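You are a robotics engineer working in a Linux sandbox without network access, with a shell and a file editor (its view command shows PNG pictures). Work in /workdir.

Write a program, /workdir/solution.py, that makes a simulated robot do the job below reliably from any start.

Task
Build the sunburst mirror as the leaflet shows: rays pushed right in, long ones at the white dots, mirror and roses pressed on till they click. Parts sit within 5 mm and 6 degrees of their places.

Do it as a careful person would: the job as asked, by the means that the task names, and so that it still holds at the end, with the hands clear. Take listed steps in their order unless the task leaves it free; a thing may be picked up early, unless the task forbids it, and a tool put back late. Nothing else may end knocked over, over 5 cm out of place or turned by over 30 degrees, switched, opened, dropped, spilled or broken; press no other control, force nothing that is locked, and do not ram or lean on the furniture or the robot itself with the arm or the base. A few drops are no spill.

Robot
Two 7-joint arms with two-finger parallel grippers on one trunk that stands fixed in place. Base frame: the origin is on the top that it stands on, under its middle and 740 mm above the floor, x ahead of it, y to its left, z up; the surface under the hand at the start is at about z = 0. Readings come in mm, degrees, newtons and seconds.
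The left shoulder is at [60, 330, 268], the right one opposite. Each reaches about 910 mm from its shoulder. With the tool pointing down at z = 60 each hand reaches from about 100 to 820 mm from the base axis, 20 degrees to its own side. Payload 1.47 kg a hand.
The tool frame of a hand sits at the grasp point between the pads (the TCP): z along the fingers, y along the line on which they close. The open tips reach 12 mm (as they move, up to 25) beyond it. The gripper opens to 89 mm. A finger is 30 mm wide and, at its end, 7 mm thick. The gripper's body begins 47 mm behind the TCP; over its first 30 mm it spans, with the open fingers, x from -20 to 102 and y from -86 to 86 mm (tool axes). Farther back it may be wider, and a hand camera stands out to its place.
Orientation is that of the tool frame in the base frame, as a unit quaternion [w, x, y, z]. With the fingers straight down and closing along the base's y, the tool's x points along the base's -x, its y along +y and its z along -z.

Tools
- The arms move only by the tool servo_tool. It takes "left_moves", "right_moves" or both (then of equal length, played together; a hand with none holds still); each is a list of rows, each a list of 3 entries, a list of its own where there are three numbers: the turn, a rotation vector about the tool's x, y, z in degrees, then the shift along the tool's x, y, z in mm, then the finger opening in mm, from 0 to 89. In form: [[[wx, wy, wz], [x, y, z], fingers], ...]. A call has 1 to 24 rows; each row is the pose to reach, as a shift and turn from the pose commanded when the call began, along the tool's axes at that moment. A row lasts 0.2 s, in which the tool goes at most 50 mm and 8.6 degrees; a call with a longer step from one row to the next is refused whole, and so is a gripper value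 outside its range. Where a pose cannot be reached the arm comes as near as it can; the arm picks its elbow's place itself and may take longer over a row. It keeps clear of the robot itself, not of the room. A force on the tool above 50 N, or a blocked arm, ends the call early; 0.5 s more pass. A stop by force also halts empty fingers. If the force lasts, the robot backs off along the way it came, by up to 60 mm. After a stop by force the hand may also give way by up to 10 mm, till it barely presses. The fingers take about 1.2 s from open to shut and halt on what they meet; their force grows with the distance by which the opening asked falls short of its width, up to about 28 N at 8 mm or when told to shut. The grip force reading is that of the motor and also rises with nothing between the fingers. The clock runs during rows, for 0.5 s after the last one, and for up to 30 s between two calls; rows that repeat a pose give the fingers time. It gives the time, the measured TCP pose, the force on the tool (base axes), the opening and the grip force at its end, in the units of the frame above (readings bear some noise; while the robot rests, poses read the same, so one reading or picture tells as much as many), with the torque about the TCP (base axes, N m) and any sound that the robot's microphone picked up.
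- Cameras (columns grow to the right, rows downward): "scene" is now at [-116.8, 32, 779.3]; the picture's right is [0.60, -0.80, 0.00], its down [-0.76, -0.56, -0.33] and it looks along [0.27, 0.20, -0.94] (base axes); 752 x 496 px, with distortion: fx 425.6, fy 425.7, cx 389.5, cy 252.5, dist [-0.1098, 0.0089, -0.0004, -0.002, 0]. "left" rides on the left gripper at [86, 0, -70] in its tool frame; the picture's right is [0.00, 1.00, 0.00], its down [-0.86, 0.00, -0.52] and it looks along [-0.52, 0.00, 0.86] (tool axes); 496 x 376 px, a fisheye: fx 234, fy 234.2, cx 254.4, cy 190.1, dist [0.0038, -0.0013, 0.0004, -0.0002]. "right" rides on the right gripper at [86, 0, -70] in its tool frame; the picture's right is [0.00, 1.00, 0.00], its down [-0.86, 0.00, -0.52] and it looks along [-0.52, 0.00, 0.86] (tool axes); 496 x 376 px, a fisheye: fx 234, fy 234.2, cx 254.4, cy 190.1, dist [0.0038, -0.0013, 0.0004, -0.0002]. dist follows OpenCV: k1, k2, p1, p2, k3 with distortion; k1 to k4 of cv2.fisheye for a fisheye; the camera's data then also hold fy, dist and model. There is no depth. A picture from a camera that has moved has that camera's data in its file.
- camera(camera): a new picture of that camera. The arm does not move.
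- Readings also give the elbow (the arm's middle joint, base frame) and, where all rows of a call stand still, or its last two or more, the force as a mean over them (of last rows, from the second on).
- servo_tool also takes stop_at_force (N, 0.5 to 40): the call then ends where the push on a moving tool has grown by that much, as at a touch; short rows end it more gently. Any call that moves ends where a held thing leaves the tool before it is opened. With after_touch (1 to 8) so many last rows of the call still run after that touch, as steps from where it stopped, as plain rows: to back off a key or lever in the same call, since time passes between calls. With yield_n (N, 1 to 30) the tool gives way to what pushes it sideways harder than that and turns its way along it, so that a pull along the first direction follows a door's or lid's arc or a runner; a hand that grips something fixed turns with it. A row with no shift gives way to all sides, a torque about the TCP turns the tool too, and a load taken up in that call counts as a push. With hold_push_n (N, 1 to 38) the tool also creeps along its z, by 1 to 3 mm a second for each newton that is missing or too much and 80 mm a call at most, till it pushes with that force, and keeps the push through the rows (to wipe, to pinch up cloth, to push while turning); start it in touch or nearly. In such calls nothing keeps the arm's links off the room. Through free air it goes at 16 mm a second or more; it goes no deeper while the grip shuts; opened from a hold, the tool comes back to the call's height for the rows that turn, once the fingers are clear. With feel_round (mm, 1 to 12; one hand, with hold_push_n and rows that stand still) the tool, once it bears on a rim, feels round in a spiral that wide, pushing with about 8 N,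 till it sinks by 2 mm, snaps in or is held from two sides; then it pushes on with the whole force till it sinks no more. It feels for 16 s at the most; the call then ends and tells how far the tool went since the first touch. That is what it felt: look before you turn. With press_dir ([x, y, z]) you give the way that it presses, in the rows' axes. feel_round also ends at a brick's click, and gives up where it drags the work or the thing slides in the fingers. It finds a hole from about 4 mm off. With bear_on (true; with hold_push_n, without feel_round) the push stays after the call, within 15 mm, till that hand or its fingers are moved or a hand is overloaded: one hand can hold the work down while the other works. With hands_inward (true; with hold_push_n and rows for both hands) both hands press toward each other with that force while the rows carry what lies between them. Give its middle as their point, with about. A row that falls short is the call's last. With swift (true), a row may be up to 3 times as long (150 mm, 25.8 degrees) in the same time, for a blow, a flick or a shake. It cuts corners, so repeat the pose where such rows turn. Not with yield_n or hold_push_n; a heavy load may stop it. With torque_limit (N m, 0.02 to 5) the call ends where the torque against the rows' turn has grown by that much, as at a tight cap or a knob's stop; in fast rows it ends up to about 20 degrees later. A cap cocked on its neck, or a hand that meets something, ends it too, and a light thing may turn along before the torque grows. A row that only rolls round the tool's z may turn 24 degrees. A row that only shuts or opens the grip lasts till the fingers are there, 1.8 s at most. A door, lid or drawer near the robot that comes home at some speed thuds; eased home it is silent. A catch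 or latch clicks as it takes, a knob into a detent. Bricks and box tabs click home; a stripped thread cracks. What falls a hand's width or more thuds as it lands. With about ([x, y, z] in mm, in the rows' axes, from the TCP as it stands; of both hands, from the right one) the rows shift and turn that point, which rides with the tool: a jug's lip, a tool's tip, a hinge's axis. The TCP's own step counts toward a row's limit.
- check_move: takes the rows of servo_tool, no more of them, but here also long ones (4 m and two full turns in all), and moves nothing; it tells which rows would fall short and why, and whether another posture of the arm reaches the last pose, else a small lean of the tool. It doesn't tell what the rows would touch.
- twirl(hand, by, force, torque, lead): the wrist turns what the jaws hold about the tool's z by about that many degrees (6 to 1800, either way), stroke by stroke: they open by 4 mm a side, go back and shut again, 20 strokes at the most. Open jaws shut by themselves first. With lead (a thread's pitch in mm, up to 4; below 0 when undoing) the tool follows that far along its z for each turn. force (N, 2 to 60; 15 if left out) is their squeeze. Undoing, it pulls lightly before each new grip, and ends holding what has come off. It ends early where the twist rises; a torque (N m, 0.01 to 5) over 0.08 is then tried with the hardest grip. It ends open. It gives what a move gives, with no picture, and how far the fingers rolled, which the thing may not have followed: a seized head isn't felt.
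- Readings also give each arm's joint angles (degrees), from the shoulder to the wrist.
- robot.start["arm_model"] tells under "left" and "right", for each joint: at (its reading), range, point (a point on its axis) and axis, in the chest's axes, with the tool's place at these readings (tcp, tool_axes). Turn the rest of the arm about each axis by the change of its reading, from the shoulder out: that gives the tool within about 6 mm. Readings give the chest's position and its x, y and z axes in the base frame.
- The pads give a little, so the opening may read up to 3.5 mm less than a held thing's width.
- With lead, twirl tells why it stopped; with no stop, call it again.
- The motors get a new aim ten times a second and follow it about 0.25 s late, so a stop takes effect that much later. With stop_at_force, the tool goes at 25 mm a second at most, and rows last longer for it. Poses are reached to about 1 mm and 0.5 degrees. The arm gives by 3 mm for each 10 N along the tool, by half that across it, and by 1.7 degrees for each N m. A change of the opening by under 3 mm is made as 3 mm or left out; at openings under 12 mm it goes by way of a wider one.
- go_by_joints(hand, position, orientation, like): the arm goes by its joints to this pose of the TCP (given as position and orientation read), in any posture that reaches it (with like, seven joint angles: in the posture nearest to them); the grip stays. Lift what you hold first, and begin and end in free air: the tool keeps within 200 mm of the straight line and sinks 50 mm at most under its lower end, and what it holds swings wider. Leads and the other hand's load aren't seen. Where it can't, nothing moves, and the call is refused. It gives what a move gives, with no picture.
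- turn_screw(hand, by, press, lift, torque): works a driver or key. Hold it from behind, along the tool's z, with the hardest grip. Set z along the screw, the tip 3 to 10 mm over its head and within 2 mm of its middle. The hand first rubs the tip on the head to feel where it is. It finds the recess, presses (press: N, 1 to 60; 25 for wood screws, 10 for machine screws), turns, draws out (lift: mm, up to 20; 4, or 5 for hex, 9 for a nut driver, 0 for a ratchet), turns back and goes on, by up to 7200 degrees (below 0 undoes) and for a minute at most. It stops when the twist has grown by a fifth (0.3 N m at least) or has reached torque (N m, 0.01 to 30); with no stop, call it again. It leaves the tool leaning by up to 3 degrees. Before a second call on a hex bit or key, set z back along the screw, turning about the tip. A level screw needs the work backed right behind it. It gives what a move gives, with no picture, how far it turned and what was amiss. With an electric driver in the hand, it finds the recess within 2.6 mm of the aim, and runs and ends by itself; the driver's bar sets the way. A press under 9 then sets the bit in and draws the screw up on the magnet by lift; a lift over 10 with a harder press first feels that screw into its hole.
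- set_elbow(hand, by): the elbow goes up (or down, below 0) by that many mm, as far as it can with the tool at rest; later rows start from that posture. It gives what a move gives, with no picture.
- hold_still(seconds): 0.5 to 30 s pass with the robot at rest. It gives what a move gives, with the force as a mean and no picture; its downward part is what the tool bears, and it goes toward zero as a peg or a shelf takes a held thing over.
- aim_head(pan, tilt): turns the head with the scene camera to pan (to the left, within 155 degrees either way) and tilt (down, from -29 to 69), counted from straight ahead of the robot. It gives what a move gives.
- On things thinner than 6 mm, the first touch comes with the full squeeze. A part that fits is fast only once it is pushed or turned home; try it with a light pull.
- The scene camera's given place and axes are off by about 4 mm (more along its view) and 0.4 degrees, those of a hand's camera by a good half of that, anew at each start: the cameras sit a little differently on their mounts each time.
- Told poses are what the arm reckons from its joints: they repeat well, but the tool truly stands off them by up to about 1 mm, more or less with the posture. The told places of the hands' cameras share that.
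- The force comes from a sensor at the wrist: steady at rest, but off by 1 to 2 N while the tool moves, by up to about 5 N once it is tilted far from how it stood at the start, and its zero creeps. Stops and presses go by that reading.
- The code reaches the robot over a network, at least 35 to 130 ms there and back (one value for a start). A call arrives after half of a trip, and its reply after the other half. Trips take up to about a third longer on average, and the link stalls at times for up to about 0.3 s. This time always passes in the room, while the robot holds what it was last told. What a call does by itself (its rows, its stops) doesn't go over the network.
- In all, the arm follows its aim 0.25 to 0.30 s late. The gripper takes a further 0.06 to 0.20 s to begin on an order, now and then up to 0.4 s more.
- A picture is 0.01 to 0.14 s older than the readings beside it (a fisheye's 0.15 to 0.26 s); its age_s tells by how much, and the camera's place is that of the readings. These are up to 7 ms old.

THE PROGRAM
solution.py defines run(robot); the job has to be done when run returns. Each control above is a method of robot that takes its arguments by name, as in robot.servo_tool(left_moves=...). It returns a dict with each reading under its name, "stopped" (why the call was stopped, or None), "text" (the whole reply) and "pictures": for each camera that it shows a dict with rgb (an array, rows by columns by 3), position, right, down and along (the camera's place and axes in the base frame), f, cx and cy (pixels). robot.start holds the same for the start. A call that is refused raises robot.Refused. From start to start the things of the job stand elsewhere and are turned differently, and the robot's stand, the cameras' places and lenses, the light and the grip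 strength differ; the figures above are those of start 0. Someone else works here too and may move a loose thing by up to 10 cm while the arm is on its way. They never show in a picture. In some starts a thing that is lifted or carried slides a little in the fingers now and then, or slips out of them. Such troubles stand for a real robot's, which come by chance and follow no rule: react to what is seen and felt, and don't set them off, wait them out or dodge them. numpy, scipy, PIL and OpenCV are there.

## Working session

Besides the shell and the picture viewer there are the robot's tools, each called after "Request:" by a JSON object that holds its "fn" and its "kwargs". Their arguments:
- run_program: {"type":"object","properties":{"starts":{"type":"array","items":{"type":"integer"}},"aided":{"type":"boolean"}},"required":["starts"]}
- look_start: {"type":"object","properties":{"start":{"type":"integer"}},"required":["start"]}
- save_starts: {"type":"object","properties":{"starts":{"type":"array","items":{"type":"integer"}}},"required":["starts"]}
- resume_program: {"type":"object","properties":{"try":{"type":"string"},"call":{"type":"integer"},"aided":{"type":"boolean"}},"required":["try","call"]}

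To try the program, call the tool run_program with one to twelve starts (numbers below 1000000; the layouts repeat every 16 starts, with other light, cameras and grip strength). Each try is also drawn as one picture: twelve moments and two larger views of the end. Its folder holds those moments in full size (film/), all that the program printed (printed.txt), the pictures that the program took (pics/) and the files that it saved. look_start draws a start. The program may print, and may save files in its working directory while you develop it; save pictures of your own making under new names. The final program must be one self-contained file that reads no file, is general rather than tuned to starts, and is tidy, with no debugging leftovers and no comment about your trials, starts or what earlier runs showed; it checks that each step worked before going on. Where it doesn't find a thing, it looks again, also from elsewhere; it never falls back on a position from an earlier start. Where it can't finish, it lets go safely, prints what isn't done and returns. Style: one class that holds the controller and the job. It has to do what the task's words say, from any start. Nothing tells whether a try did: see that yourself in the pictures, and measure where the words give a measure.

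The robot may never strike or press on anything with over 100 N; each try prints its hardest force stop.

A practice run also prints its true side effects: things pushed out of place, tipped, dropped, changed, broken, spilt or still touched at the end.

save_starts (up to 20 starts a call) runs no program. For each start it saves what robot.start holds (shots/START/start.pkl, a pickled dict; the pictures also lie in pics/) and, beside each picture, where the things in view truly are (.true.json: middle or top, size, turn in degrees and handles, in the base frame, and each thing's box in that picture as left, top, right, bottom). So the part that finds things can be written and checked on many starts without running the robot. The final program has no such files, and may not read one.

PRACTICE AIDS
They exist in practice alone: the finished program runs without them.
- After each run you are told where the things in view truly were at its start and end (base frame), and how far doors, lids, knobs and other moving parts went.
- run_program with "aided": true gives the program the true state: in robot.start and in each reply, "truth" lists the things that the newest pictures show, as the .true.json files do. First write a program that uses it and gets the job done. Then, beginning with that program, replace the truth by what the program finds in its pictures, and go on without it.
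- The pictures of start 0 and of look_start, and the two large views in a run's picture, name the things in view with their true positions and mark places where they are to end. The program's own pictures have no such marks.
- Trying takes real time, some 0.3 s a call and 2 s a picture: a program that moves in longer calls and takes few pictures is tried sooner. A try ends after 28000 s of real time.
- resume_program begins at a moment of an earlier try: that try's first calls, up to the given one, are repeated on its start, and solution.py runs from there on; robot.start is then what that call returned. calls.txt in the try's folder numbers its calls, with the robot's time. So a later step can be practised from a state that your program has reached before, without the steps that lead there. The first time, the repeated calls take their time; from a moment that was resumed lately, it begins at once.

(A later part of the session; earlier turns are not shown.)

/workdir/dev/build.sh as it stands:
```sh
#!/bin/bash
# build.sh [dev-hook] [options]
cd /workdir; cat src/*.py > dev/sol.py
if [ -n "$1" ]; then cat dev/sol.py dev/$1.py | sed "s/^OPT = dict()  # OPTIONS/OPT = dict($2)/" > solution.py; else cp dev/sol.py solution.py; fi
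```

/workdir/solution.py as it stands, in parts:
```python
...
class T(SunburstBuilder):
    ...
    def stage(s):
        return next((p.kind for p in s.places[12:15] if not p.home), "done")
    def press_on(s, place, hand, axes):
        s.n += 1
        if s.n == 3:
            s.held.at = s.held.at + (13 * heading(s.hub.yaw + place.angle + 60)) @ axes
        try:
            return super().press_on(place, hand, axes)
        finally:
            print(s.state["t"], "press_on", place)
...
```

Request:
{"fn": "run_program", "kwargs": {"starts": [0,11], "aided": true}}

```text
start 0: the program crashed; ended at 360 s after 208 calls; force stops 0; side effects: none; picture: runs/036_start0/film.png
truly, at the start (base frame, mm): sunburst hub middle [214.0, 144.0, 16.0], turned 109.0 degrees; long rosebud ray middle [-37.0, 500.0, 18.0], turned 83.0 degrees; long rosebud ray middle [3.0, 495.0, 18.0], turned 83.0 degrees; long rosebud ray middle [42.0, 490.0, 18.0], turned 83.0 degrees; long rosebud ray middle [82.0, 485.0, 18.0], turned 83.0 degrees; long rosebud ray middle [122.0, 479.0, 18.0], turned 83.0 degrees; long rosebud ray middle [161.0, 474.0, 18.0], turned 83.0 degrees; short pearl ray middle [-26.0, -134.0, 18.0], turned -94.0 degrees; short pearl ray middle [14.0, -137.0, 18.0], turned -94.0 degrees; short pearl ray middle [54.0, -140.0, 18.0], turned -94.0 degrees; short pearl ray middle [94.0, -142.0, 18.0], turned -94.0 degrees; short pearl ray middle [134.0, -145.0, 18.0], turned -94.0 degrees; short pearl ray middle [173.0, -148.0, 18.0], turned -94.0 degrees; round gilt mirror middle [326.0, 4.0, 6.0], turned -79.0 degrees; pink paper rose middle [174.0, 307.0, 15.0], turned 54.0 degrees; pink paper rose middle [252.0, 427.0, 15.0],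 turned -115.0 degrees
truly, at the end (base frame, mm): sunburst hub middle [343.0, 678.0, 16.0], turned -60.0 degrees; long rosebud ray middle [-37.0, 500.0, 18.0], turned 83.0 degrees; long rosebud ray middle [3.0, 495.0, 18.0], turned 83.0 degrees; long rosebud ray middle [42.0, 490.0, 18.0], turned 83.0 degrees; long rosebud ray middle [82.0, 485.0, 18.0], turned 83.0 degrees; long rosebud ray middle [122.0, 479.0, 18.0], turned 83.0 degrees; long rosebud ray middle [161.0, 474.0, 18.0], turned 83.0 degrees; short pearl ray middle [-26.0, -134.0, 18.0], turned -94.0 degrees; short pearl ray middle [14.0, -137.0, 18.0], turned -94.0 degrees; short pearl ray middle [54.0, -140.0, 18.0], turned -94.0 degrees; short pearl ray middle [94.0, -142.0, 18.0], turned -94.0 degrees; short pearl ray middle [134.0, -145.0, 18.0], turned -94.0 degrees; short pearl ray middle [173.0, -148.0, 18.0], turned -94.0 degrees; round gilt mirror middle [343.0, 678.0, 28.0], turned 101.0 degrees; pink paper rose middle [174.0, 307.0, 15.0], turned 54.0 degrees; pink paper rose middle [294.0, 678.0, 37.0], turned 68.0 degrees
125.2 take hub [215. 143.   0.] left 0
169.1 take mirror [330.   0.   0.] left 0
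219.7 press_on namespace(kind='mirror', angle=0, filled=True, home=True, gap=0.0, pushes=0)
221.0 take rose [290. -86.   0.] left 0
269.5 press_on namespace(kind='rose', angle=60, filled=True, home=True, gap=0.0, pushes=0)
269.5 take rose [256. 430.   0.] left 0
298.5 press_on namespace(kind='rose', angle=180, filled=np.False_, home=False, gap=0.0, pushes=0)
311.0 take rose [100. 796.   0.] left 0
314.4 take rose [112. 805.   0.] left 0
351.4 press_on namespace(kind='rose', angle=180, filled=True, home=True, gap=0.0, pushes=0)
Not fitted: long at 0 degrees, long at 60 degrees, long at 120 degrees, long at 180 degrees, long at 240 degrees, long at 300 degrees, short at 30 degrees, short at 90 degrees, short at 150 degrees, short at 210 degrees, short at 270 degrees, short at 330 degrees, rose at 300 degrees.
Traceback (most recent call last):
  File "solution.py", line 2252, in run
    raise SystemError("experiment only")
SystemError: experiment only

start 11: the program crashed; ended at 471 s after 284 calls; force stops 0; side effects: none; picture: runs/036_start11/film.png
truly, at the start (base frame, mm): sunburst hub middle [242.0, -332.0, 16.0], turned -101.0 degrees; long rosebud ray middle [297.0, -567.0, 18.0], turned -54.0 degrees; long rosebud ray middle [265.0, -590.0, 18.0], turned -54.0 degrees; long rosebud ray middle [232.0, -614.0, 18.0], turned -54.0 degrees; long rosebud ray middle [200.0, -638.0, 18.0], turned -54.0 degrees; long rosebud ray middle [168.0, -661.0, 18.0], turned -54.0 degrees; long rosebud ray middle [136.0, -685.0, 18.0], turned -54.0 degrees; short pearl ray middle [247.0, -97.0, 18.0], turned 94.0 degrees; short pearl ray middle [207.0, -100.0, 18.0], turned 94.0 degrees; short pearl ray middle [168.0, -102.0, 18.0], turned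 94.0 degrees; short pearl ray middle [128.0, -105.0, 18.0], turned 94.0 degrees; short pearl ray middle [88.0, -108.0, 18.0], turned 94.0 degrees; short pearl ray middle [48.0, -111.0, 18.0], turned 94.0 degrees; round gilt mirror middle [-29.0, -187.0, 6.0], turned 75.0 degrees; pink paper rose middle [81.0, -449.0, 15.0], turned 114.0 degrees; pink paper rose middle [45.0, -572.0, 15.0], turned 2.0 degrees
truly, at the end (base frame, mm): sunburst hub middle [-70.0, -795.0, 16.0], turned 121.0 degrees; long rosebud ray middle [297.0, -567.0, 18.0], turned -54.0 degrees; long rosebud ray middle [265.0, -590.0, 18.0], turned -54.0 degrees; long rosebud ray middle [232.0, -614.0, 18.0], turned -54.0 degrees; long rosebud ray middle [200.0, -638.0, 18.0], turned -54.0 degrees; long rosebud ray middle [168.0, -661.0, 18.0], turned -54.0 degrees; long rosebud ray middle [136.0, -685.0, 18.0], turned -54.0 degrees; short pearl ray middle [247.0, -97.0, 18.0], turned 94.0 degrees; short pearl ray middle [207.0, -100.0, 18.0], turned 94.0 degrees; short pearl ray middle [168.0, -102.0, 18.0], turned 94.0 degrees; short pearl ray middle [128.0, -105.0, 18.0], turned 94.0 degrees; short pearl ray middle [88.0, -108.0, 18.0], turned 94.0 degrees; short pearl ray middle [48.0, -111.0, 18.0], turned 94.0 degrees; round gilt mirror middle [-70.0, -795.0, 28.0], turned 77.0 degrees; pink paper rose middle [81.0, -449.0, 15.0], turned 114.0 degrees; pink paper rose middle [-21.0, -794.0, 37.0], turned 5.0 degrees
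76.5 take rose [  44. -574.    0.] right -14
114.2 take hub [ 241. -332.    0.] right 0
147.5 take mirror [ -26. -188.    0.] right 0
211.2 press_on namespace(kind='mirror', angle=0, filled=True, home=True, gap=0.0, pushes=0)
212.4 take rose [ 180. -884.    0.] right 0
253.4 press_on namespace(kind='rose', angle=0, filled=True, home=True, gap=0.0, pushes=0)
253.4 take rose [106.  64.   0.] right 0
Looking again: a part (rose) slipped out of the fingers.
323.6 take rose [106.  60.   0.] right -14
356.5 take rose [212.  92.   0.] right 0
387.5 take rose [ 164. -884.    0.] right 0
410.6 press_on namespace(kind='rose', angle=120, filled=np.False_, home=False, gap=0.0, pushes=0)
421.9 take rose [ 180. -884.    0.] right 0
424.7 take rose [ 174. -872.    0.] right 0
460.8 press_on namespace(kind='rose', angle=120, filled=True, home=True, gap=0.0, pushes=0)
Not fitted: long at 0 degrees, long at 60 degrees, long at 120 degrees, long at 180 degrees, long at 240 degrees, long at 300 degrees, short at 30 degrees, short at 90 degrees, short at 150 degrees, short at 210 degrees, short at 270 degrees, short at 330 degrees, rose at 240 degrees.
Traceback (most recent call last):
  File "solution.py", line 2252, in run
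    raise SystemError("experiment only")
SystemError: experiment only
```

```bash
cd /workdir && sed -i 's/if s.n == 3:/if s.n == 2:/; s/places\[12:15\]/places[12:14]/; s/(13 \* heading(s.hub.yaw + place.angle + 60))/(17 * heading(s.hub.yaw + place.angle + 72))/' solution.py && tail -24 solution.py | head -12
```

```text
class T(SunburstBuilder):
    n = 0
    def stage(s):
        return next((p.kind for p in s.places[12:14] if not p.home), "done")
    def press_on(s, place, hand, axes):
        s.n += 1
        if s.n == 2:
            s.held.at = s.held.at + (17 * heading(s.hub.yaw + place.angle + 72)) @ axes
        try:
            return super().press_on(place, hand, axes)
        finally:
```

Request:
{"fn": "run_program", "kwargs": {"starts": [0,3], "aided": true}}

```text
start 0: the program crashed; ended at 310 s after 185 calls; force stops 0; side effects: none; picture: runs/037_start0/film.png
truly, at the start (base frame, mm): sunburst hub middle [214.0, 144.0, 16.0], turned 109.0 degrees; long rosebud ray middle [-37.0, 500.0, 18.0], turned 83.0 degrees; long rosebud ray middle [3.0, 495.0, 18.0], turned 83.0 degrees; long rosebud ray middle [42.0, 490.0, 18.0], turned 83.0 degrees; long rosebud ray middle [82.0, 485.0, 18.0], turned 83.0 degrees; long rosebud ray middle [122.0, 479.0, 18.0], turned 83.0 degrees; long rosebud ray middle [161.0, 474.0, 18.0], turned 83.0 degrees; short pearl ray middle [-26.0, -134.0, 18.0], turned -94.0 degrees; short pearl ray middle [14.0, -137.0, 18.0], turned -94.0 degrees; short pearl ray middle [54.0, -140.0, 18.0], turned -94.0 degrees; short pearl ray middle [94.0, -142.0, 18.0], turned -94.0 degrees; short pearl ray middle [134.0, -145.0, 18.0], turned -94.0 degrees; short pearl ray middle [173.0, -148.0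, 18.0], turned -94.0 degrees; round gilt mirror middle [326.0, 4.0, 6.0], turned -79.0 degrees; pink paper rose middle [174.0, 307.0, 15.0], turned 54.0 degrees; pink paper rose middle [252.0, 427.0, 15.0], turned -115.0 degrees
truly, at the end (base frame, mm): sunburst hub middle [339.0, 679.0, 16.0], turned -58.0 degrees; long rosebud ray middle [-37.0, 500.0, 18.0], turned 83.0 degrees; long rosebud ray middle [3.0, 495.0, 18.0], turned 83.0 degrees; long rosebud ray middle [42.0, 490.0, 18.0], turned 83.0 degrees; long rosebud ray middle [82.0, 485.0, 18.0], turned 83.0 degrees; long rosebud ray middle [122.0, 479.0, 18.0], turned 83.0 degrees; long rosebud ray middle [161.0, 474.0, 18.0], turned 83.0 degrees; short pearl ray middle [-26.0, -134.0, 18.0], turned -94.0 degrees; short pearl ray middle [14.0, -137.0, 18.0], turned -94.0 degrees; short pearl ray middle [54.0, -140.0, 18.0], turned -94.0 degrees; short pearl ray middle [94.0, -142.0, 18.0], turned -94.0 degrees; short pearl ray middle [134.0, -145.0, 18.0], turned -94.0 degrees; short pearl ray middle [173.0, -148.0, 18.0], turned -94.0 degrees; round gilt mirror middle [339.0, 679.0, 28.0], turned 102.0 degrees; pink paper rose middle [174.0, 307.0, 15.0], turned 54.0 degrees; pink paper rose middle [252.0, 427.0, 15.0], turned -115.0 degrees
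120.3 take hub [214. 144.   0.] left 0
164.5 take mirror [330.   0.   0.] left 0
215.0 press_on namespace(kind='mirror', angle=0, filled=True, home=True, gap=0.0, pushes=0)
216.3 take rose [288. -86.   0.] left 0
252.5 press_on namespace(kind='rose', angle=60, filled=np.False_, home=False, gap=0.0, pushes=0)
263.6 take rose [100. 780.   0.] left 0
266.8 take rose [117. 789.   0.] left 0
303.3 press_on namespace(kind='rose', angle=60, filled=True, home=True, gap=0.0, pushes=0)
Not fitted: long at 0 degrees, long at 60 degrees, long at 120 degrees, long at 180 degrees, long at 240 degrees, long at 300 degrees, short at 30 degrees, short at 90 degrees, short at 150 degrees, short at 210 degrees, short at 270 degrees, short at 330 degrees, rose at 180 degrees, rose at 300 degrees.
Traceback (most recent call last):
  File "solution.py", line 2252, in run
    raise SystemError("experiment only")
SystemError: experiment only

start 3: the program crashed; ended at 368 s after 217 calls; force stops 0; side effects: none; picture: runs/037_start3/film.png
truly, at the start (base frame, mm): sunburst hub middle [245.0, -122.0, 16.0], turned -167.0 degrees; long rosebud ray middle [-19.0, 165.0, 18.0], turned 95.0 degrees; long rosebud ray middle [21.0, 169.0, 18.0], turned 95.0 degrees; long rosebud ray middle [61.0, 172.0, 18.0], turned 95.0 degrees; long rosebud ray middle [101.0, 175.0, 18.0], turned 95.0 degrees; long rosebud ray middle [141.0, 179.0, 18.0], turned 95.0 degrees; long rosebud ray middle [181.0, 182.0, 18.0], turned 95.0 degrees; short pearl ray middle [-51.0, -548.0, 18.0], turned -85.0 degrees; short pearl ray middle [-11.0, -545.0, 18.0], turned -85.0 degrees; short pearl ray middle [29.0, -541.0, 18.0], turned -85.0 degrees; short pearl ray middle [69.0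, -538.0, 18.0], turned -85.0 degrees; short pearl ray middle [109.0, -534.0, 18.0], turned -85.0 degrees; short pearl ray middle [148.0, -531.0, 18.0], turned -85.0 degrees; round gilt mirror middle [231.0, -359.0, 6.0], turned 73.0 degrees; pink paper rose middle [237.0, 53.0, 15.0], turned -105.0 degrees; pink paper rose middle [282.0, 129.0, 15.0], turned -170.0 degrees
truly, at the end (base frame, mm): sunburst hub middle [371.0, -559.0, 16.0], turned 93.0 degrees; long rosebud ray middle [-19.0, 165.0, 18.0], turned 95.0 degrees; long rosebud ray middle [21.0, 169.0, 18.0], turned 95.0 degrees; long rosebud ray middle [61.0, 172.0, 18.0], turned 95.0 degrees; long rosebud ray middle [101.0, 175.0, 18.0], turned 95.0 degrees; long rosebud ray middle [141.0, 179.0, 18.0], turned 95.0 degrees; long rosebud ray middle [181.0, 182.0, 18.0], turned 95.0 degrees; short pearl ray middle [-51.0, -548.0, 18.0], turned -85.0 degrees; short pearl ray middle [-11.0, -545.0, 18.0], turned -85.0 degrees; short pearl ray middle [29.0, -541.0, 18.0], turned -85.0 degrees; short pearl ray middle [69.0, -538.0, 18.0], turned -85.0 degrees; short pearl ray middle [109.0, -534.0, 18.0], turned -85.0 degrees; short pearl ray middle [148.0, -531.0, 18.0], turned -85.0 degrees; round gilt mirror middle [371.0, -559.0, 28.0], turned 136.0 degrees; pink paper rose middle [292.0, -15.0, 15.0], turned -99.0 degrees; pink paper rose middle [368.0, -510.0, 37.0], turned 105.0 degrees
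115.0 take hub [ 244. -122.    0.] right 0
155.9 take mirror [ 228. -356.    0.] right 0
209.4 press_on namespace(kind='mirror', angle=0, filled=True, home=True, gap=0.0, pushes=0)
210.7 take rose [238.  52.   0.] right 0
Looking again: a part (rose) is not where it was.
271.3 take rose [282. 130.   0.] right 0
309.4 press_on namespace(kind='rose', angle=60, filled=np.False_, home=False, gap=0.0, pushes=0)
321.2 take rose [ 212. -772.    0.] right 0
323.4 take rose [ 220. -786.    0.] right 0
360.4 press_on namespace(kind='rose', angle=60, filled=True, home=True, gap=0.0, pushes=0)
Not fitted: long at 0 degrees, long at 60 degrees, long at 120 degrees, long at 180 degrees, long at 240 degrees, long at 300 degrees, short at 30 degrees, short at 90 degrees, short at 150 degrees, short at 210 degrees, short at 270 degrees, short at 330 degrees, rose at 180 degrees, rose at 300 degrees.
Traceback (most recent call last):
  File "solution.py", line 2252, in run
    raise SystemError("experiment only")
SystemError: experiment only
```

```bash
cd /workdir && dev/build.sh && tail -4 solution.py && grep -c "experiment\|class T" solution.py; cp -r src src_038; cp solution.py dev/solution_038.py
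```

```text
def run(robot):
    SunburstBuilder(robot).build()
0
```

Request:
{"fn": "run_program", "kwargs": {"starts": [76,77,78,79,81,82,84,87,88,91]}}

```text
start 76: the program ran to its end; ended at 1761 s after 986 calls; force stops 0; side effects: none; picture: runs/038_start76/film.png
truly, at the start (base frame, mm): sunburst hub middle [159.0, -71.0, 16.0], turned -108.0 degrees; long rosebud ray middle [53.0, 160.0, 18.0], turned 99.0 degrees; long rosebud ray middle [93.0, 166.0, 18.0], turned 99.0 degrees; long rosebud ray middle [132.0, 172.0, 18.0], turned 99.0 degrees; long rosebud ray middle [172.0, 177.0, 18.0], turned 99.0 degrees; long rosebud ray middle [211.0, 183.0, 18.0], turned 99.0 degrees; long rosebud ray middle [251.0, 189.0, 18.0], turned 99.0 degrees; short pearl ray middle [96.0, -530.0, 18.0], turned -94.0 degrees; short pearl ray middle [136.0, -532.0, 18.0], turned -94.0 degrees; short pearl ray middle [176.0, -535.0, 18.0], turned -94.0 degrees; short pearl ray middle [216.0, -538.0, 18.0], turned -94.0 degrees; short pearl ray middle [256.0, -540.0, 18.0], turned -94.0 degrees; short pearl ray middle [296.0, -543.0, 18.0], turned -94.0 degrees; round gilt mirror middle [230.0, -375.0, 6.0], turned 101.0 degrees; pink paper rose middle [280.0, -6.0, 15.0], turned -23.0 degrees; pink paper rose middle [363.0, 87.0, 15.0], turned -148.0 degrees
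truly, at the end (base frame, mm): sunburst hub middle [409.0, 292.0, 16.0], turned -33.0 degrees; long rosebud ray middle [512.0, 223.0, 11.0], turned -35.0 degrees; long rosebud ray middle [402.0, 168.0, 11.0], turned -93.0 degrees; long rosebud ray middle [296.0, 235.0, 11.0], turned -153.0 degrees; long rosebud ray middle [415.0, 417.0, 11.0], turned 86.0 degrees; long rosebud ray middle [519.0, 350.0, 11.0], turned 28.0 degrees; long rosebud ray middle [303.0, 362.0, 11.0], turned 146.0 degrees; short pearl ray middle [506.0, 286.0, 10.0], turned -5.0 degrees; short pearl ray middle [452.0, 205.0, 10.0], turned -65.0 degrees; short pearl ray middle [356.0, 211.0, 10.0], turned -123.0 degrees; short pearl ray middle [312.0, 297.0, 11.0], turned 177.0 degrees; short pearl ray middle [364.0, 379.0, 10.0], turned 117.0 degrees; short pearl ray middle [461.0, 374.0, 11.0], turned 58.0 degrees; round gilt mirror middle [409.0, 292.0, 28.0], turned 9.0 degrees; pink paper rose middle [365.0, 270.0, 37.0], turned -145.0 degrees; pink paper rose middle [411.0, 341.0, 37.0], turned 120.0 degrees
The sunburst mirror is built.

start 77: the program ran to its end; ended at 1506 s after 845 calls; force stops 0; side effects: none; picture: runs/038_start77/film.png
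truly, at the start (base frame, mm): sunburst hub middle [295.0, 155.0, 16.0], turned 66.0 degrees; long rosebud ray middle [341.0, -93.0, 18.0], turned -88.0 degrees; long rosebud ray middle [301.0, -95.0, 18.0], turned -88.0 degrees; long rosebud ray middle [261.0, -96.0, 18.0], turned -88.0 degrees; long rosebud ray middle [221.0, -98.0, 18.0], turned -88.0 degrees; long rosebud ray middle [181.0, -99.0, 18.0], turned -88.0 degrees; long rosebud ray middle [141.0, -100.0, 18.0], turned -88.0 degrees; short pearl ray middle [326.0, 669.0, 18.0], turned 115.0 degrees; short pearl ray middle [289.0, 652.0, 18.0], turned 115.0 degrees; short pearl ray middle [253.0, 636.0, 18.0], turned 115.0 degrees; short pearl ray middle [217.0, 619.0, 18.0], turned 115.0 degrees; short pearl ray middle [180.0, 602.0, 18.0], turned 115.0 degrees; short pearl ray middle [144.0, 586.0, 18.0], turned 115.0 degrees; round gilt mirror middle [79.0, 470.0, 6.0], turned -155.0 degrees; pink paper rose middle [78.0, 166.0, 15.0], turned -12.0 degrees; pink paper rose middle [6.0, 205.0, 15.0], turned 88.0 degrees
truly, at the end (base frame, mm): sunburst hub middle [64.0, 746.0, 16.0], turned 177.0 degrees; long rosebud ray middle [-7.0, 643.0, 11.0], turned -125.0 degrees; long rosebud ray middle [133.0, 850.0, 11.0], turned 56.0 degrees; long rosebud ray middle [8.0, 858.0, 11.0], turned 117.0 degrees; long rosebud ray middle [-61.0, 753.0, 11.0], turned 177.0 degrees; long rosebud ray middle [120.0, 635.0, 11.0], turned -63.0 degrees; long rosebud ray middle [188.0, 739.0, 11.0], turned -3.0 degrees; short pearl ray middle [-25.0, 703.0, 10.0], turned -155.0 degrees; short pearl ray middle [68.0, 844.0, 10.0], turned 88.0 degrees; short pearl ray middle [-18.0, 801.0, 10.0], turned 145.0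 degrees; short pearl ray middle [58.0, 648.0, 11.0], turned -94.0 degrees; short pearl ray middle [144.0, 692.0, 10.0], turned -35.0 degrees; short pearl ray middle [151.0, 791.0, 11.0], turned 27.0 degrees; round gilt mirror middle [64.0, 746.0, 28.0], turned 142.0 degrees; pink paper rose middle [15.0, 749.0, 37.0], turned 43.0 degrees; pink paper rose middle [86.0, 703.0, 37.0], turned -67.0 degrees
The sunburst mirror is built.

start 78: the program ran to its end; ended at 1534 s after 869 calls; force stops 0; side effects: none; picture: runs/038_start78/film.png
truly, at the start (base frame, mm): sunburst hub middle [275.0, 287.0, 16.0], turned 20.0 degrees; long rosebud ray middle [365.0, -26.0, 18.0], turned -101.0 degrees; long rosebud ray middle [326.0, -18.0, 18.0], turned -101.0 degrees; long rosebud ray middle [287.0, -11.0, 18.0], turned -101.0 degrees; long rosebud ray middle [248.0, -3.0, 18.0], turned -101.0 degrees; long rosebud ray middle [208.0, 5.0, 18.0], turned -101.0 degrees; long rosebud ray middle [169.0, 13.0, 18.0], turned -101.0 degrees; short pearl ray middle [345.0, 536.0, 18.0], turned 101.0 degrees; short pearl ray middle [306.0, 529.0, 18.0], turned 101.0 degrees; short pearl ray middle [267.0, 521.0, 18.0], turned 101.0 degrees; short pearl ray middle [228.0, 513.0, 18.0], turned 101.0 degrees; short pearl ray middle [188.0, 506.0, 18.0], turned 101.0 degrees; short pearl ray middle [149.0, 498.0, 18.0], turned 101.0 degrees; round gilt mirror middle [67.0, 429.0, 6.0], turned -28.0 degrees; pink paper rose middle [13.0, 198.0, 15.0], turned 53.0 degrees; pink paper rose middle [6.0, 110.0, 15.0], turned 104.0 degrees
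truly, at the end (base frame, mm): sunburst hub middle [128.0, 738.0, 16.0], turned 81.0 degrees; long rosebud ray middle [107.0, 614.0, 11.0], turned -100.0 degrees; long rosebud ray middle [246.0, 780.0, 11.0], turned 19.0 degrees; long rosebud ray middle [151.0, 860.0, 11.0], turned 79.0 degrees; long rosebud ray middle [33.0, 818.0, 11.0], turned 139.0 degrees; long rosebud ray middle [11.0, 695.0, 11.0], turned -160.0 degrees; long rosebud ray middle [226.0, 659.0, 11.0], turned -39.0 degrees; short pearl ray middle [32.0, 754.0, 11.0], turned 171.0 degrees; short pearl ray middle [191.0, 812.0, 10.0], turned 49.0 degrees; short pearl ray middle [65.0, 662.0, 10.0], turned -131.0 degrees; short pearl ray middle [163.0, 647.0, 11.0], turned -70.0 degrees; short pearl ray middle [95.0, 829.0, 10.0], turned 109.0 degrees; short pearl ray middle [225.0, 721.0, 10.0], turned -11.0 degrees; round gilt mirror middle [128.0, 738.0, 28.0], turned -67.0 degrees; pink paper rose middle [166.0, 707.0, 37.0], turned 73.0 degrees; pink paper rose middle [82.0, 721.0, 37.0], turned -24.0 degrees
The sunburst mirror is built.

start 79: the program ran to its end; ended at 1492 s after 805 calls; force stops 0; side effects: none; picture: runs/038_start79/film.png
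truly, at the start (base frame, mm): sunburst hub middle [76.0, -140.0, 16.0], turned 93.0 degrees; long rosebud ray middle [89.0, 69.0, 18.0], turned 96.0 degrees; long rosebud ray middle [129.0, 73.0, 18.0], turned 96.0 degrees; long rosebud ray middle [169.0, 78.0, 18.0], turned 96.0 degrees; long rosebud ray middle [208.0, 82.0, 18.0], turned 96.0 degrees; long rosebud ray middle [248.0, 86.0, 18.0], turned 96.0 degrees; long rosebud ray middle [288.0, 91.0, 18.0], turned 96.0 degrees; short pearl ray middle [-15.0, -605.0, 18.0], turned -91.0 degrees; short pearl ray middle [25.0, -606.0, 18.0], turned -91.0 degrees; short pearl ray middle [65.0, -606.0, 18.0], turned -91.0 degrees; short pearl ray middle [105.0, -607.0, 18.0], turned -91.0 degrees; short pearl ray middle [145.0, -608.0, 18.0], turned -91.0 degrees; short pearl ray middle [185.0, -609.0, 18.0], turned -91.0 degrees; round gilt mirror middle [256.0, -513.0, 6.0], turned 67.0 degrees; pink paper rose middle [212.0, -225.0, 15.0], turned 46.0 degrees; pink paper rose middle [337.0, -96.0, 15.0], turned -71.0 degrees
truly, at the end (base frame, mm): sunburst hub middle [224.0, -793.0, 16.0], turned -91.0 degrees; long rosebud ray middle [329.0, -858.0, 11.0], turned -32.0 degrees; long rosebud ray middle [218.0, -917.0, 11.0], turned -93.0 degrees; long rosebud ray middle [112.0, -851.0, 11.0], turned -153.0 degrees; long rosebud ray middle [226.0, -665.0, 11.0], turned 89.0 degrees; long rosebud ray middle [333.0, -732.0, 11.0], turned 29.0 degrees; long rosebud ray middle [117.0, -727.0, 11.0], turned 149.0 degrees; short pearl ray middle [177.0, -707.0, 11.0], turned 118.0 degrees; short pearl ray middle [274.0, -709.0, 10.0], turned 60.0 degrees; short pearl ray middle [126.0, -790.0, 10.0], turned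 178.0 degrees; short pearl ray middle [172.0, -876.0, 10.0], turned -122.0 degrees; short pearl ray middle [269.0, -878.0, 10.0], turned -63.0 degrees; short pearl ray middle [321.0, -795.0, 11.0], turned -1.0 degrees; round gilt mirror middle [224.0, -793.0, 28.0], turned 155.0 degrees; pink paper rose middle [222.0, -842.0, 37.0], turned -77.0 degrees; pink paper rose middle [182.0, -767.0, 37.0], turned -15.0 degrees
The sunburst mirror is built.

start 81: the program ran to its end; ended at 1708 s after 936 calls; force stops 0; side effects: none; picture: runs/038_start81/film.png
truly, at the start (base frame, mm): sunburst hub middle [228.0, -376.0, 16.0], turned 30.0 degrees; long rosebud ray middle [297.0, -581.0, 18.0], turned -80.0 degrees; long rosebud ray middle [258.0, -588.0, 18.0], turned -80.0 degrees; long rosebud ray middle [218.0, -595.0, 18.0], turned -80.0 degrees; long rosebud ray middle [179.0, -602.0, 18.0], turned -80.0 degrees; long rosebud ray middle [140.0, -609.0, 18.0], turned -80.0 degrees; long rosebud ray middle [100.0, -616.0, 18.0], turned -80.0 degrees; short pearl ray middle [304.0, 106.0, 18.0], turned 115.0 degrees; short pearl ray middle [268.0, 89.0, 18.0], turned 115.0 degrees; short pearl ray middle [232.0, 72.0, 18.0], turned 115.0 degrees; short pearl ray middle [196.0, 55.0, 18.0], turned 115.0 degrees; short pearl ray middle [160.0, 38.0, 18.0], turned 115.0 degrees; short pearl ray middle [124.0, 21.0, 18.0], turned 115.0 degrees; round gilt mirror middle [89.0, -169.0, 6.0], turned -143.0 degrees; pink paper rose middle [-17.0, -418.0, 15.0], turned -33.0 degrees; pink paper rose middle [19.0, -527.0, 15.0], turned -3.0 degrees
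truly, at the end (base frame, mm): sunburst hub middle [-66.0, -779.0, 16.0], turned -100.0 degrees; long rosebud ray middle [30.0, -861.0, 11.0], turned -40.0 degrees; long rosebud ray middle [-185.0, -820.0, 11.0], turned -162.0 degrees; long rosebud ray middle [-88.0, -903.0, 11.0], turned -100.0 degrees; long rosebud ray middle [-161.0, -698.0, 11.0], turned 139.0 degrees; long rosebud ray middle [52.0, -738.0, 11.0], turned 19.0 degrees; long rosebud ray middle [-44.0, -657.0, 11.0], turned 79.0 degrees; short pearl ray middle [-100.0, -686.0, 11.0], turned 110.0 degrees; short pearl ray middle [-3.0, -705.0, 10.0], turned 48.0 degrees; short pearl ray middle [-162.0, -762.0, 10.0], turned 169.0 degrees; short pearl ray middle [-128.0, -855.0, 10.0], turned -129.0 degrees; short pearl ray middle [-33.0, -871.0, 10.0], turned -70.0 degrees; short pearl ray middle [30.0, -796.0, 11.0], turned -9.0 degrees; round gilt mirror middle [-66.0, -779.0, 28.0], turned 177.0 degrees; pink paper rose middle [-104.0, -748.0, 37.0], turned 76.0 degrees; pink paper rose middle [-20.0, -763.0, 37.0], turned -103.0 degrees
Looking again: the fingers missed a part (hub).
Looking again: the right arm did not get there.
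The sunburst mirror is built.

start 82: the program ran to its end; ended at 2152 s after 1236 calls; force stops 0; side effects: none; picture: runs/038_start82/film.png
truly, at the start (base frame, mm): sunburst hub middle [6.0, -155.0, 16.0], turned 25.0 degrees; long rosebud ray middle [25.0, 150.0, 18.0], turned 84.0 degrees; long rosebud ray middle [64.0, 146.0, 18.0], turned 84.0 degrees; long rosebud ray middle [104.0, 142.0, 18.0], turned 84.0 degrees; long rosebud ray middle [144.0, 138.0, 18.0], turned 84.0 degrees; long rosebud ray middle [184.0, 134.0, 18.0], turned 84.0 degrees; long rosebud ray middle [224.0, 130.0, 18.0], turned 84.0 degrees; short pearl ray middle [15.0, -472.0, 18.0], turned -119.0 degrees; short pearl ray middle [50.0, -491.0, 18.0], turned -119.0 degrees; short pearl ray middle [86.0, -511.0, 18.0], turned -119.0 degrees; short pearl ray middle [121.0, -530.0, 18.0], turned -119.0 degrees; short pearl ray middle [156.0, -549.0, 18.0], turned -119.0 degrees; short pearl ray middle [191.0, -568.0, 18.0], turned -119.0 degrees; round gilt mirror middle [185.0, -262.0, 6.0], turned 41.0 degrees; pink paper rose middle [279.0, -169.0, 15.0], turned -82.0 degrees; pink paper rose middle [265.0, -33.0, 15.0], turned 70.0 degrees
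truly, at the end (base frame, mm): sunburst hub middle [371.0, 311.0, 16.0], turned 149.0 degrees; long rosebud ray middle [479.0, 245.0, 11.0], turned -31.0 degrees; long rosebud ray middle [368.0, 185.0, 11.0], turned -92.0 degrees; long rosebud ray middle [260.0, 250.0, 11.0], turned -151.0 degrees; long rosebud ray middle [373.0, 436.0, 11.0], turned 89.0 degrees; long rosebud ray middle [480.0, 370.0, 11.0], turned 28.0 degrees; long rosebud ray middle [264.0, 375.0, 11.0], turned 149.0 degrees; short pearl ray middle [470.0, 308.0, 11.0], turned -2.0 degrees; short pearl ray middle [419.0, 224.0, 10.0], turned -61.0 degrees; short pearl ray middle [320.0, 227.0, 11.0], turned -122.0 degrees; short pearl ray middle [274.0, 311.0, 10.0], turned -180.0 degrees; short pearl ray middle [324.0, 396.0, 10.0], turned 119.0 degrees; short pearl ray middle [421.0, 394.0, 10.0], turned 58.0 degrees; round gilt mirror middle [371.0, 311.0, 28.0], turned 18.0 degrees; pink paper rose middle [329.0, 336.0, 37.0], turned -173.0 degrees; pink paper rose middle [414.0, 334.0, 37.0], turned -140.0 degrees
Looking again: a part (short) slipped out of the fingers.
Looking again: the fingers missed a part (mirror).
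The sunburst mirror is built.

start 84: the program ran to its end; ended at 1413 s after 763 calls; force stops 0; side effects: none; picture: runs/038_start84/film.png
truly, at the start (base frame, mm): sunburst hub middle [221.0, 135.0, 16.0], turned -96.0 degrees; long rosebud ray middle [331.0, -55.0, 18.0], turned -82.0 degrees; long rosebud ray middle [291.0, -61.0, 18.0], turned -82.0 degrees; long rosebud ray middle [252.0, -67.0, 18.0], turned -82.0 degrees; long rosebud ray middle [212.0, -73.0, 18.0], turned -82.0 degrees; long rosebud ray middle [172.0, -79.0, 18.0], turned -82.0 degrees; long rosebud ray middle [133.0, -85.0, 18.0], turned -82.0 degrees; short pearl ray middle [315.0, 648.0, 18.0], turned 82.0 degrees; short pearl ray middle [276.0, 653.0, 18.0], turned 82.0 degrees; short pearl ray middle [236.0, 659.0, 18.0], turned 82.0 degrees; short pearl ray middle [196.0, 665.0, 18.0], turned 82.0 degrees; short pearl ray middle [157.0, 670.0, 18.0], turned 82.0 degrees; short pearl ray middle [117.0, 676.0, 18.0], turned 82.0 degrees; round gilt mirror middle [42.0, 455.0, 6.0], turned -167.0 degrees; pink paper rose middle [-18.0, 171.0, 15.0], turned -172.0 degrees; pink paper rose middle [36.0, 83.0, 15.0], turned 166.0 degrees
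truly, at the end (base frame, mm): sunburst hub middle [21.0, 783.0, 16.0], turned 109.0 degrees; long rosebud ray middle [-62.0, 689.0, 11.0], turned -131.0 degrees; long rosebud ray middle [103.0, 876.0, 11.0], turned 48.0 degrees; long rosebud ray middle [-102.0, 807.0, 11.0], turned 170.0 degrees; long rosebud ray middle [-19.0, 902.0, 11.0], turned 108.0 degrees; long rosebud ray middle [62.0, 664.0, 11.0], turned -70.0 degrees; long rosebud ray middle [144.0, 759.0, 11.0], turned -11.0 degrees; short pearl ray middle [-53.0, 846.0, 10.0], turned 140.0 degrees; short pearl ray middle [-73.0, 751.0, 10.0], turned -160.0 degrees; short pearl ray middle [94.0, 719.0, 11.0], turned -41.0 degrees; short pearl ray middle [113.0, 813.0, 10.0], turned 17.0 degrees; short pearl ray middle [40.0, 878.0, 10.0], turned 79.0 degrees; short pearl ray middle [1.0, 688.0, 10.0], turned -101.0 degrees; round gilt mirror middle [21.0, 783.0, 28.0], turned -178.0 degrees; pink paper rose middle [-12.0, 746.0, 37.0], turned 58.0 degrees; pink paper rose middle [69.0, 773.0, 37.0], turned 34.0 degrees
The sunburst mirror is built.

start 87: the program ran to its end; ended at 1263 s after 720 calls; force stops 0; side effects: none; picture: runs/038_start87/film.png
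truly, at the start (base frame, mm): sunburst hub middle [230.0, -306.0, 16.0], turned -172.0 degrees; long rosebud ray middle [331.0, -520.0, 18.0], turned -75.0 degrees; long rosebud ray middle [292.0, -531.0, 18.0], turned -75.0 degrees; long rosebud ray middle [253.0, -541.0, 18.0], turned -75.0 degrees; long rosebud ray middle [215.0, -552.0, 18.0], turned -75.0 degrees; long rosebud ray middle [176.0, -562.0, 18.0], turned -75.0 degrees; long rosebud ray middle [137.0, -572.0, 18.0], turned -75.0 degrees; short pearl ray middle [386.0, 42.0, 18.0], turned 105.0 degrees; short pearl ray middle [348.0, 32.0, 18.0], turned 105.0 degrees; short pearl ray middle [309.0, 21.0, 18.0], turned 105.0 degrees; short pearl ray middle [270.0, 11.0, 18.0], turned 105.0 degrees; short pearl ray middle [232.0, 1.0, 18.0], turned 105.0 degrees; short pearl ray middle [155.0, -18.0, 9.0], turned -167.0 degrees; round gilt mirror middle [14.0, -141.0, 6.0], turned -27.0 degrees; pink paper rose middle [-19.0, -416.0, 15.0], turned 60.0 degrees; pink paper rose middle [55.0, -576.0, 15.0], turned 128.0 degrees
truly, at the end (base frame, mm): sunburst hub middle [-31.0, -728.0, 16.0], turned 79.0 degrees; long rosebud ray middle [-54.0, -850.0, 11.0], turned -100.0 degrees; long rosebud ray middle [-6.0, -604.0, 11.0], turned 78.0 degrees; long rosebud ray middle [64.0, -809.0, 11.0], turned -40.0 degrees; long rosebud ray middle [-124.0, -644.0, 11.0], turned 137.0 degrees; long rosebud ray middle [-150.0, -767.0, 11.0], turned -162.0 degrees; long rosebud ray middle [89.0, -686.0, 11.0], turned 20.0 degrees; short pearl ray middle [-95.0, -801.0, 10.0], turned -131.0 degrees; short pearl ray middle [-62.0, -633.0, 10.0], turned 106.0 degrees; short pearl ray middle [33.0, -655.0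, 10.0], turned 48.0 degrees; short pearl ray middle [-127.0, -709.0, 11.0], turned 168.0 degrees; short pearl ray middle [66.0, -745.0, 10.0], turned -9.0 degrees; short pearl ray middle [-1.0, -820.0, 11.0], turned -72.0 degrees; round gilt mirror middle [-31.0, -728.0, 28.0], turned 22.0 degrees; pink paper rose middle [5.0, -760.0, 37.0], turned 19.0 degrees; pink paper rose middle [-78.0, -743.0, 37.0], turned 27.0 degrees
The sunburst mirror is built.

start 88: the program ran to its end; ended at 1984 s after 1085 calls; force stops 0; side effects: none; picture: runs/038_start88/film.png
truly, at the start (base frame, mm): sunburst hub middle [340.0, 194.0, 16.0], turned 175.0 degrees; long rosebud ray middle [361.0, -4.0, 18.0], turned -102.0 degrees; long rosebud ray middle [322.0, 4.0, 18.0], turned -102.0 degrees; long rosebud ray middle [283.0, 13.0, 18.0], turned -102.0 degrees; long rosebud ray middle [244.0, 21.0, 18.0], turned -102.0 degrees; long rosebud ray middle [205.0, 30.0, 18.0], turned -102.0 degrees; long rosebud ray middle [166.0, 38.0, 18.0], turned -102.0 degrees; short pearl ray middle [322.0, 614.0, 18.0], turned 87.0 degrees; short pearl ray middle [283.0, 616.0, 18.0], turned 87.0 degrees; short pearl ray middle [243.0, 618.0, 18.0], turned 87.0 degrees; short pearl ray middle [203.0, 620.0, 18.0], turned 87.0 degrees; short pearl ray middle [163.0, 622.0, 18.0], turned 87.0 degrees; short pearl ray middle [123.0, 624.0, 18.0], turned 87.0 degrees; round gilt mirror middle [161.0, 370.0, 6.0], turned 67.0 degrees; pink paper rose middle [94.0, 169.0, 15.0], turned -28.0 degrees; pink paper rose middle [92.0, 99.0, 15.0], turned 106.0 degrees
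truly, at the end (base frame, mm): sunburst hub middle [43.0, 719.0, 16.0], turned -71.0 degrees; long rosebud ray middle [-41.0, 624.0, 11.0], turned -132.0 degrees; long rosebud ray middle [126.0, 812.0, 11.0], turned 48.0 degrees; long rosebud ray middle [5.0, 838.0, 11.0], turned 107.0 degrees; long rosebud ray middle [-80.0, 746.0, 11.0], turned 167.0 degrees; long rosebud ray middle [81.0, 600.0, 11.0], turned -73.0 degrees; long rosebud ray middle [165.0, 694.0, 11.0], turned -12.0 degrees; short pearl ray middle [-51.0, 688.0, 10.0], turned -162.0 degrees; short pearl ray middle [63.0, 814.0, 10.0], turned 77.0 degrees; short pearl ray middle [-30.0, 783.0, 11.0], turned 139.0 degrees; short pearl ray middle [135.0, 749.0, 11.0], turned 18.0 degrees; short pearl ray middle [116.0, 654.0, 10.0], turned -42.0 degrees; short pearl ray middle [22.0, 622.0, 10.0], turned -103.0 degrees; round gilt mirror middle [43.0, 719.0, 28.0], turned 77.0 degrees; pink paper rose middle [-5.0, 729.0, 37.0], turned -9.0 degrees; pink paper rose middle [75.0, 756.0, 37.0], turned 34.0 degrees
Looking again: the hub doesn't hold what it should.
Looking again: the fingers missed a part (mirror).
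Looking again: the left arm did not get there.
Looking again: a part (mirror) slipped out of the fingers.
The sunburst mirror is built.

start 91: the program ran to its end; ended at 1431 s after 829 calls; force stops 1, the hardest at 50 N; side effects: none; picture: runs/038_start91/film.png
truly, at the start (base frame, mm): sunburst hub middle [242.0, -332.0, 16.0], turned -101.0 degrees; long rosebud ray middle [297.0, -567.0, 18.0], turned -54.0 degrees; long rosebud ray middle [265.0, -590.0, 18.0], turned -54.0 degrees; long rosebud ray middle [232.0, -614.0, 18.0], turned -54.0 degrees; long rosebud ray middle [200.0, -638.0, 18.0], turned -54.0 degrees; long rosebud ray middle [168.0, -661.0, 18.0], turned -54.0 degrees; long rosebud ray middle [136.0, -685.0, 18.0], turned -54.0 degrees; short pearl ray middle [247.0, -97.0, 18.0], turned 94.0 degrees; short pearl ray middle [207.0, -100.0, 18.0], turned 94.0 degrees; short pearl ray middle [168.0, -102.0, 18.0], turned 94.0 degrees; short pearl ray middle [128.0, -105.0, 18.0], turned 94.0 degrees; short pearl ray middle [88.0, -108.0, 18.0], turned 94.0 degrees; short pearl ray middle [48.0, -111.0, 18.0], turned 94.0 degrees; round gilt mirror middle [-29.0, -187.0, 6.0], turned 75.0 degrees; pink paper rose middle [81.0, -449.0, 15.0], turned 114.0 degrees; pink paper rose middle [45.0, -572.0, 15.0], turned 2.0 degrees
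truly, at the end (base frame, mm): sunburst hub middle [-63.0, -804.0, 16.0], turned 125.0 degrees; long rosebud ray middle [10.0, -906.0, 11.0], turned -54.0 degrees; long rosebud ray middle [62.0, -794.0, 11.0], turned 4.0 degrees; long rosebud ray middle [-8.0, -689.0, 11.0], turned 65.0 degrees; long rosebud ray middle [-134.0, -701.0, 11.0], turned 124.0 degrees; long rosebud ray middle [-187.0, -813.0, 11.0], turned -176.0 degrees; long rosebud ray middle [-117.0, -916.0, 11.0], turned -117.0 degrees; short pearl ray middle [19.0, -748.0, 10.0], turned 34.0 degrees; short pearl ray middle [-70.0, -707.0, 10.0], turned 94.0 degrees; short pearl ray middle [-151.0, -762.0, 10.0], turned 154.0 degrees; short pearl ray middle [-142.0, -859.0, 11.0], turned -145.0 degrees; short pearl ray middle [-53.0, -901.0, 10.0], turned -84.0 degrees; short pearl ray middle [25.0, -845.0, 11.0], turned -25.0 degrees; round gilt mirror middle [-63.0, -804.0, 28.0], turned 80.0 degrees; pink paper rose middle [-83.0, -848.0, 37.0], turned -64.0 degrees; pink paper rose middle [-14.0, -800.0, 37.0], turned -64.0 degrees
Looking again: the right arm did not get there.
Looking again: the right arm did not get there.
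The sunburst mirror is built.
```

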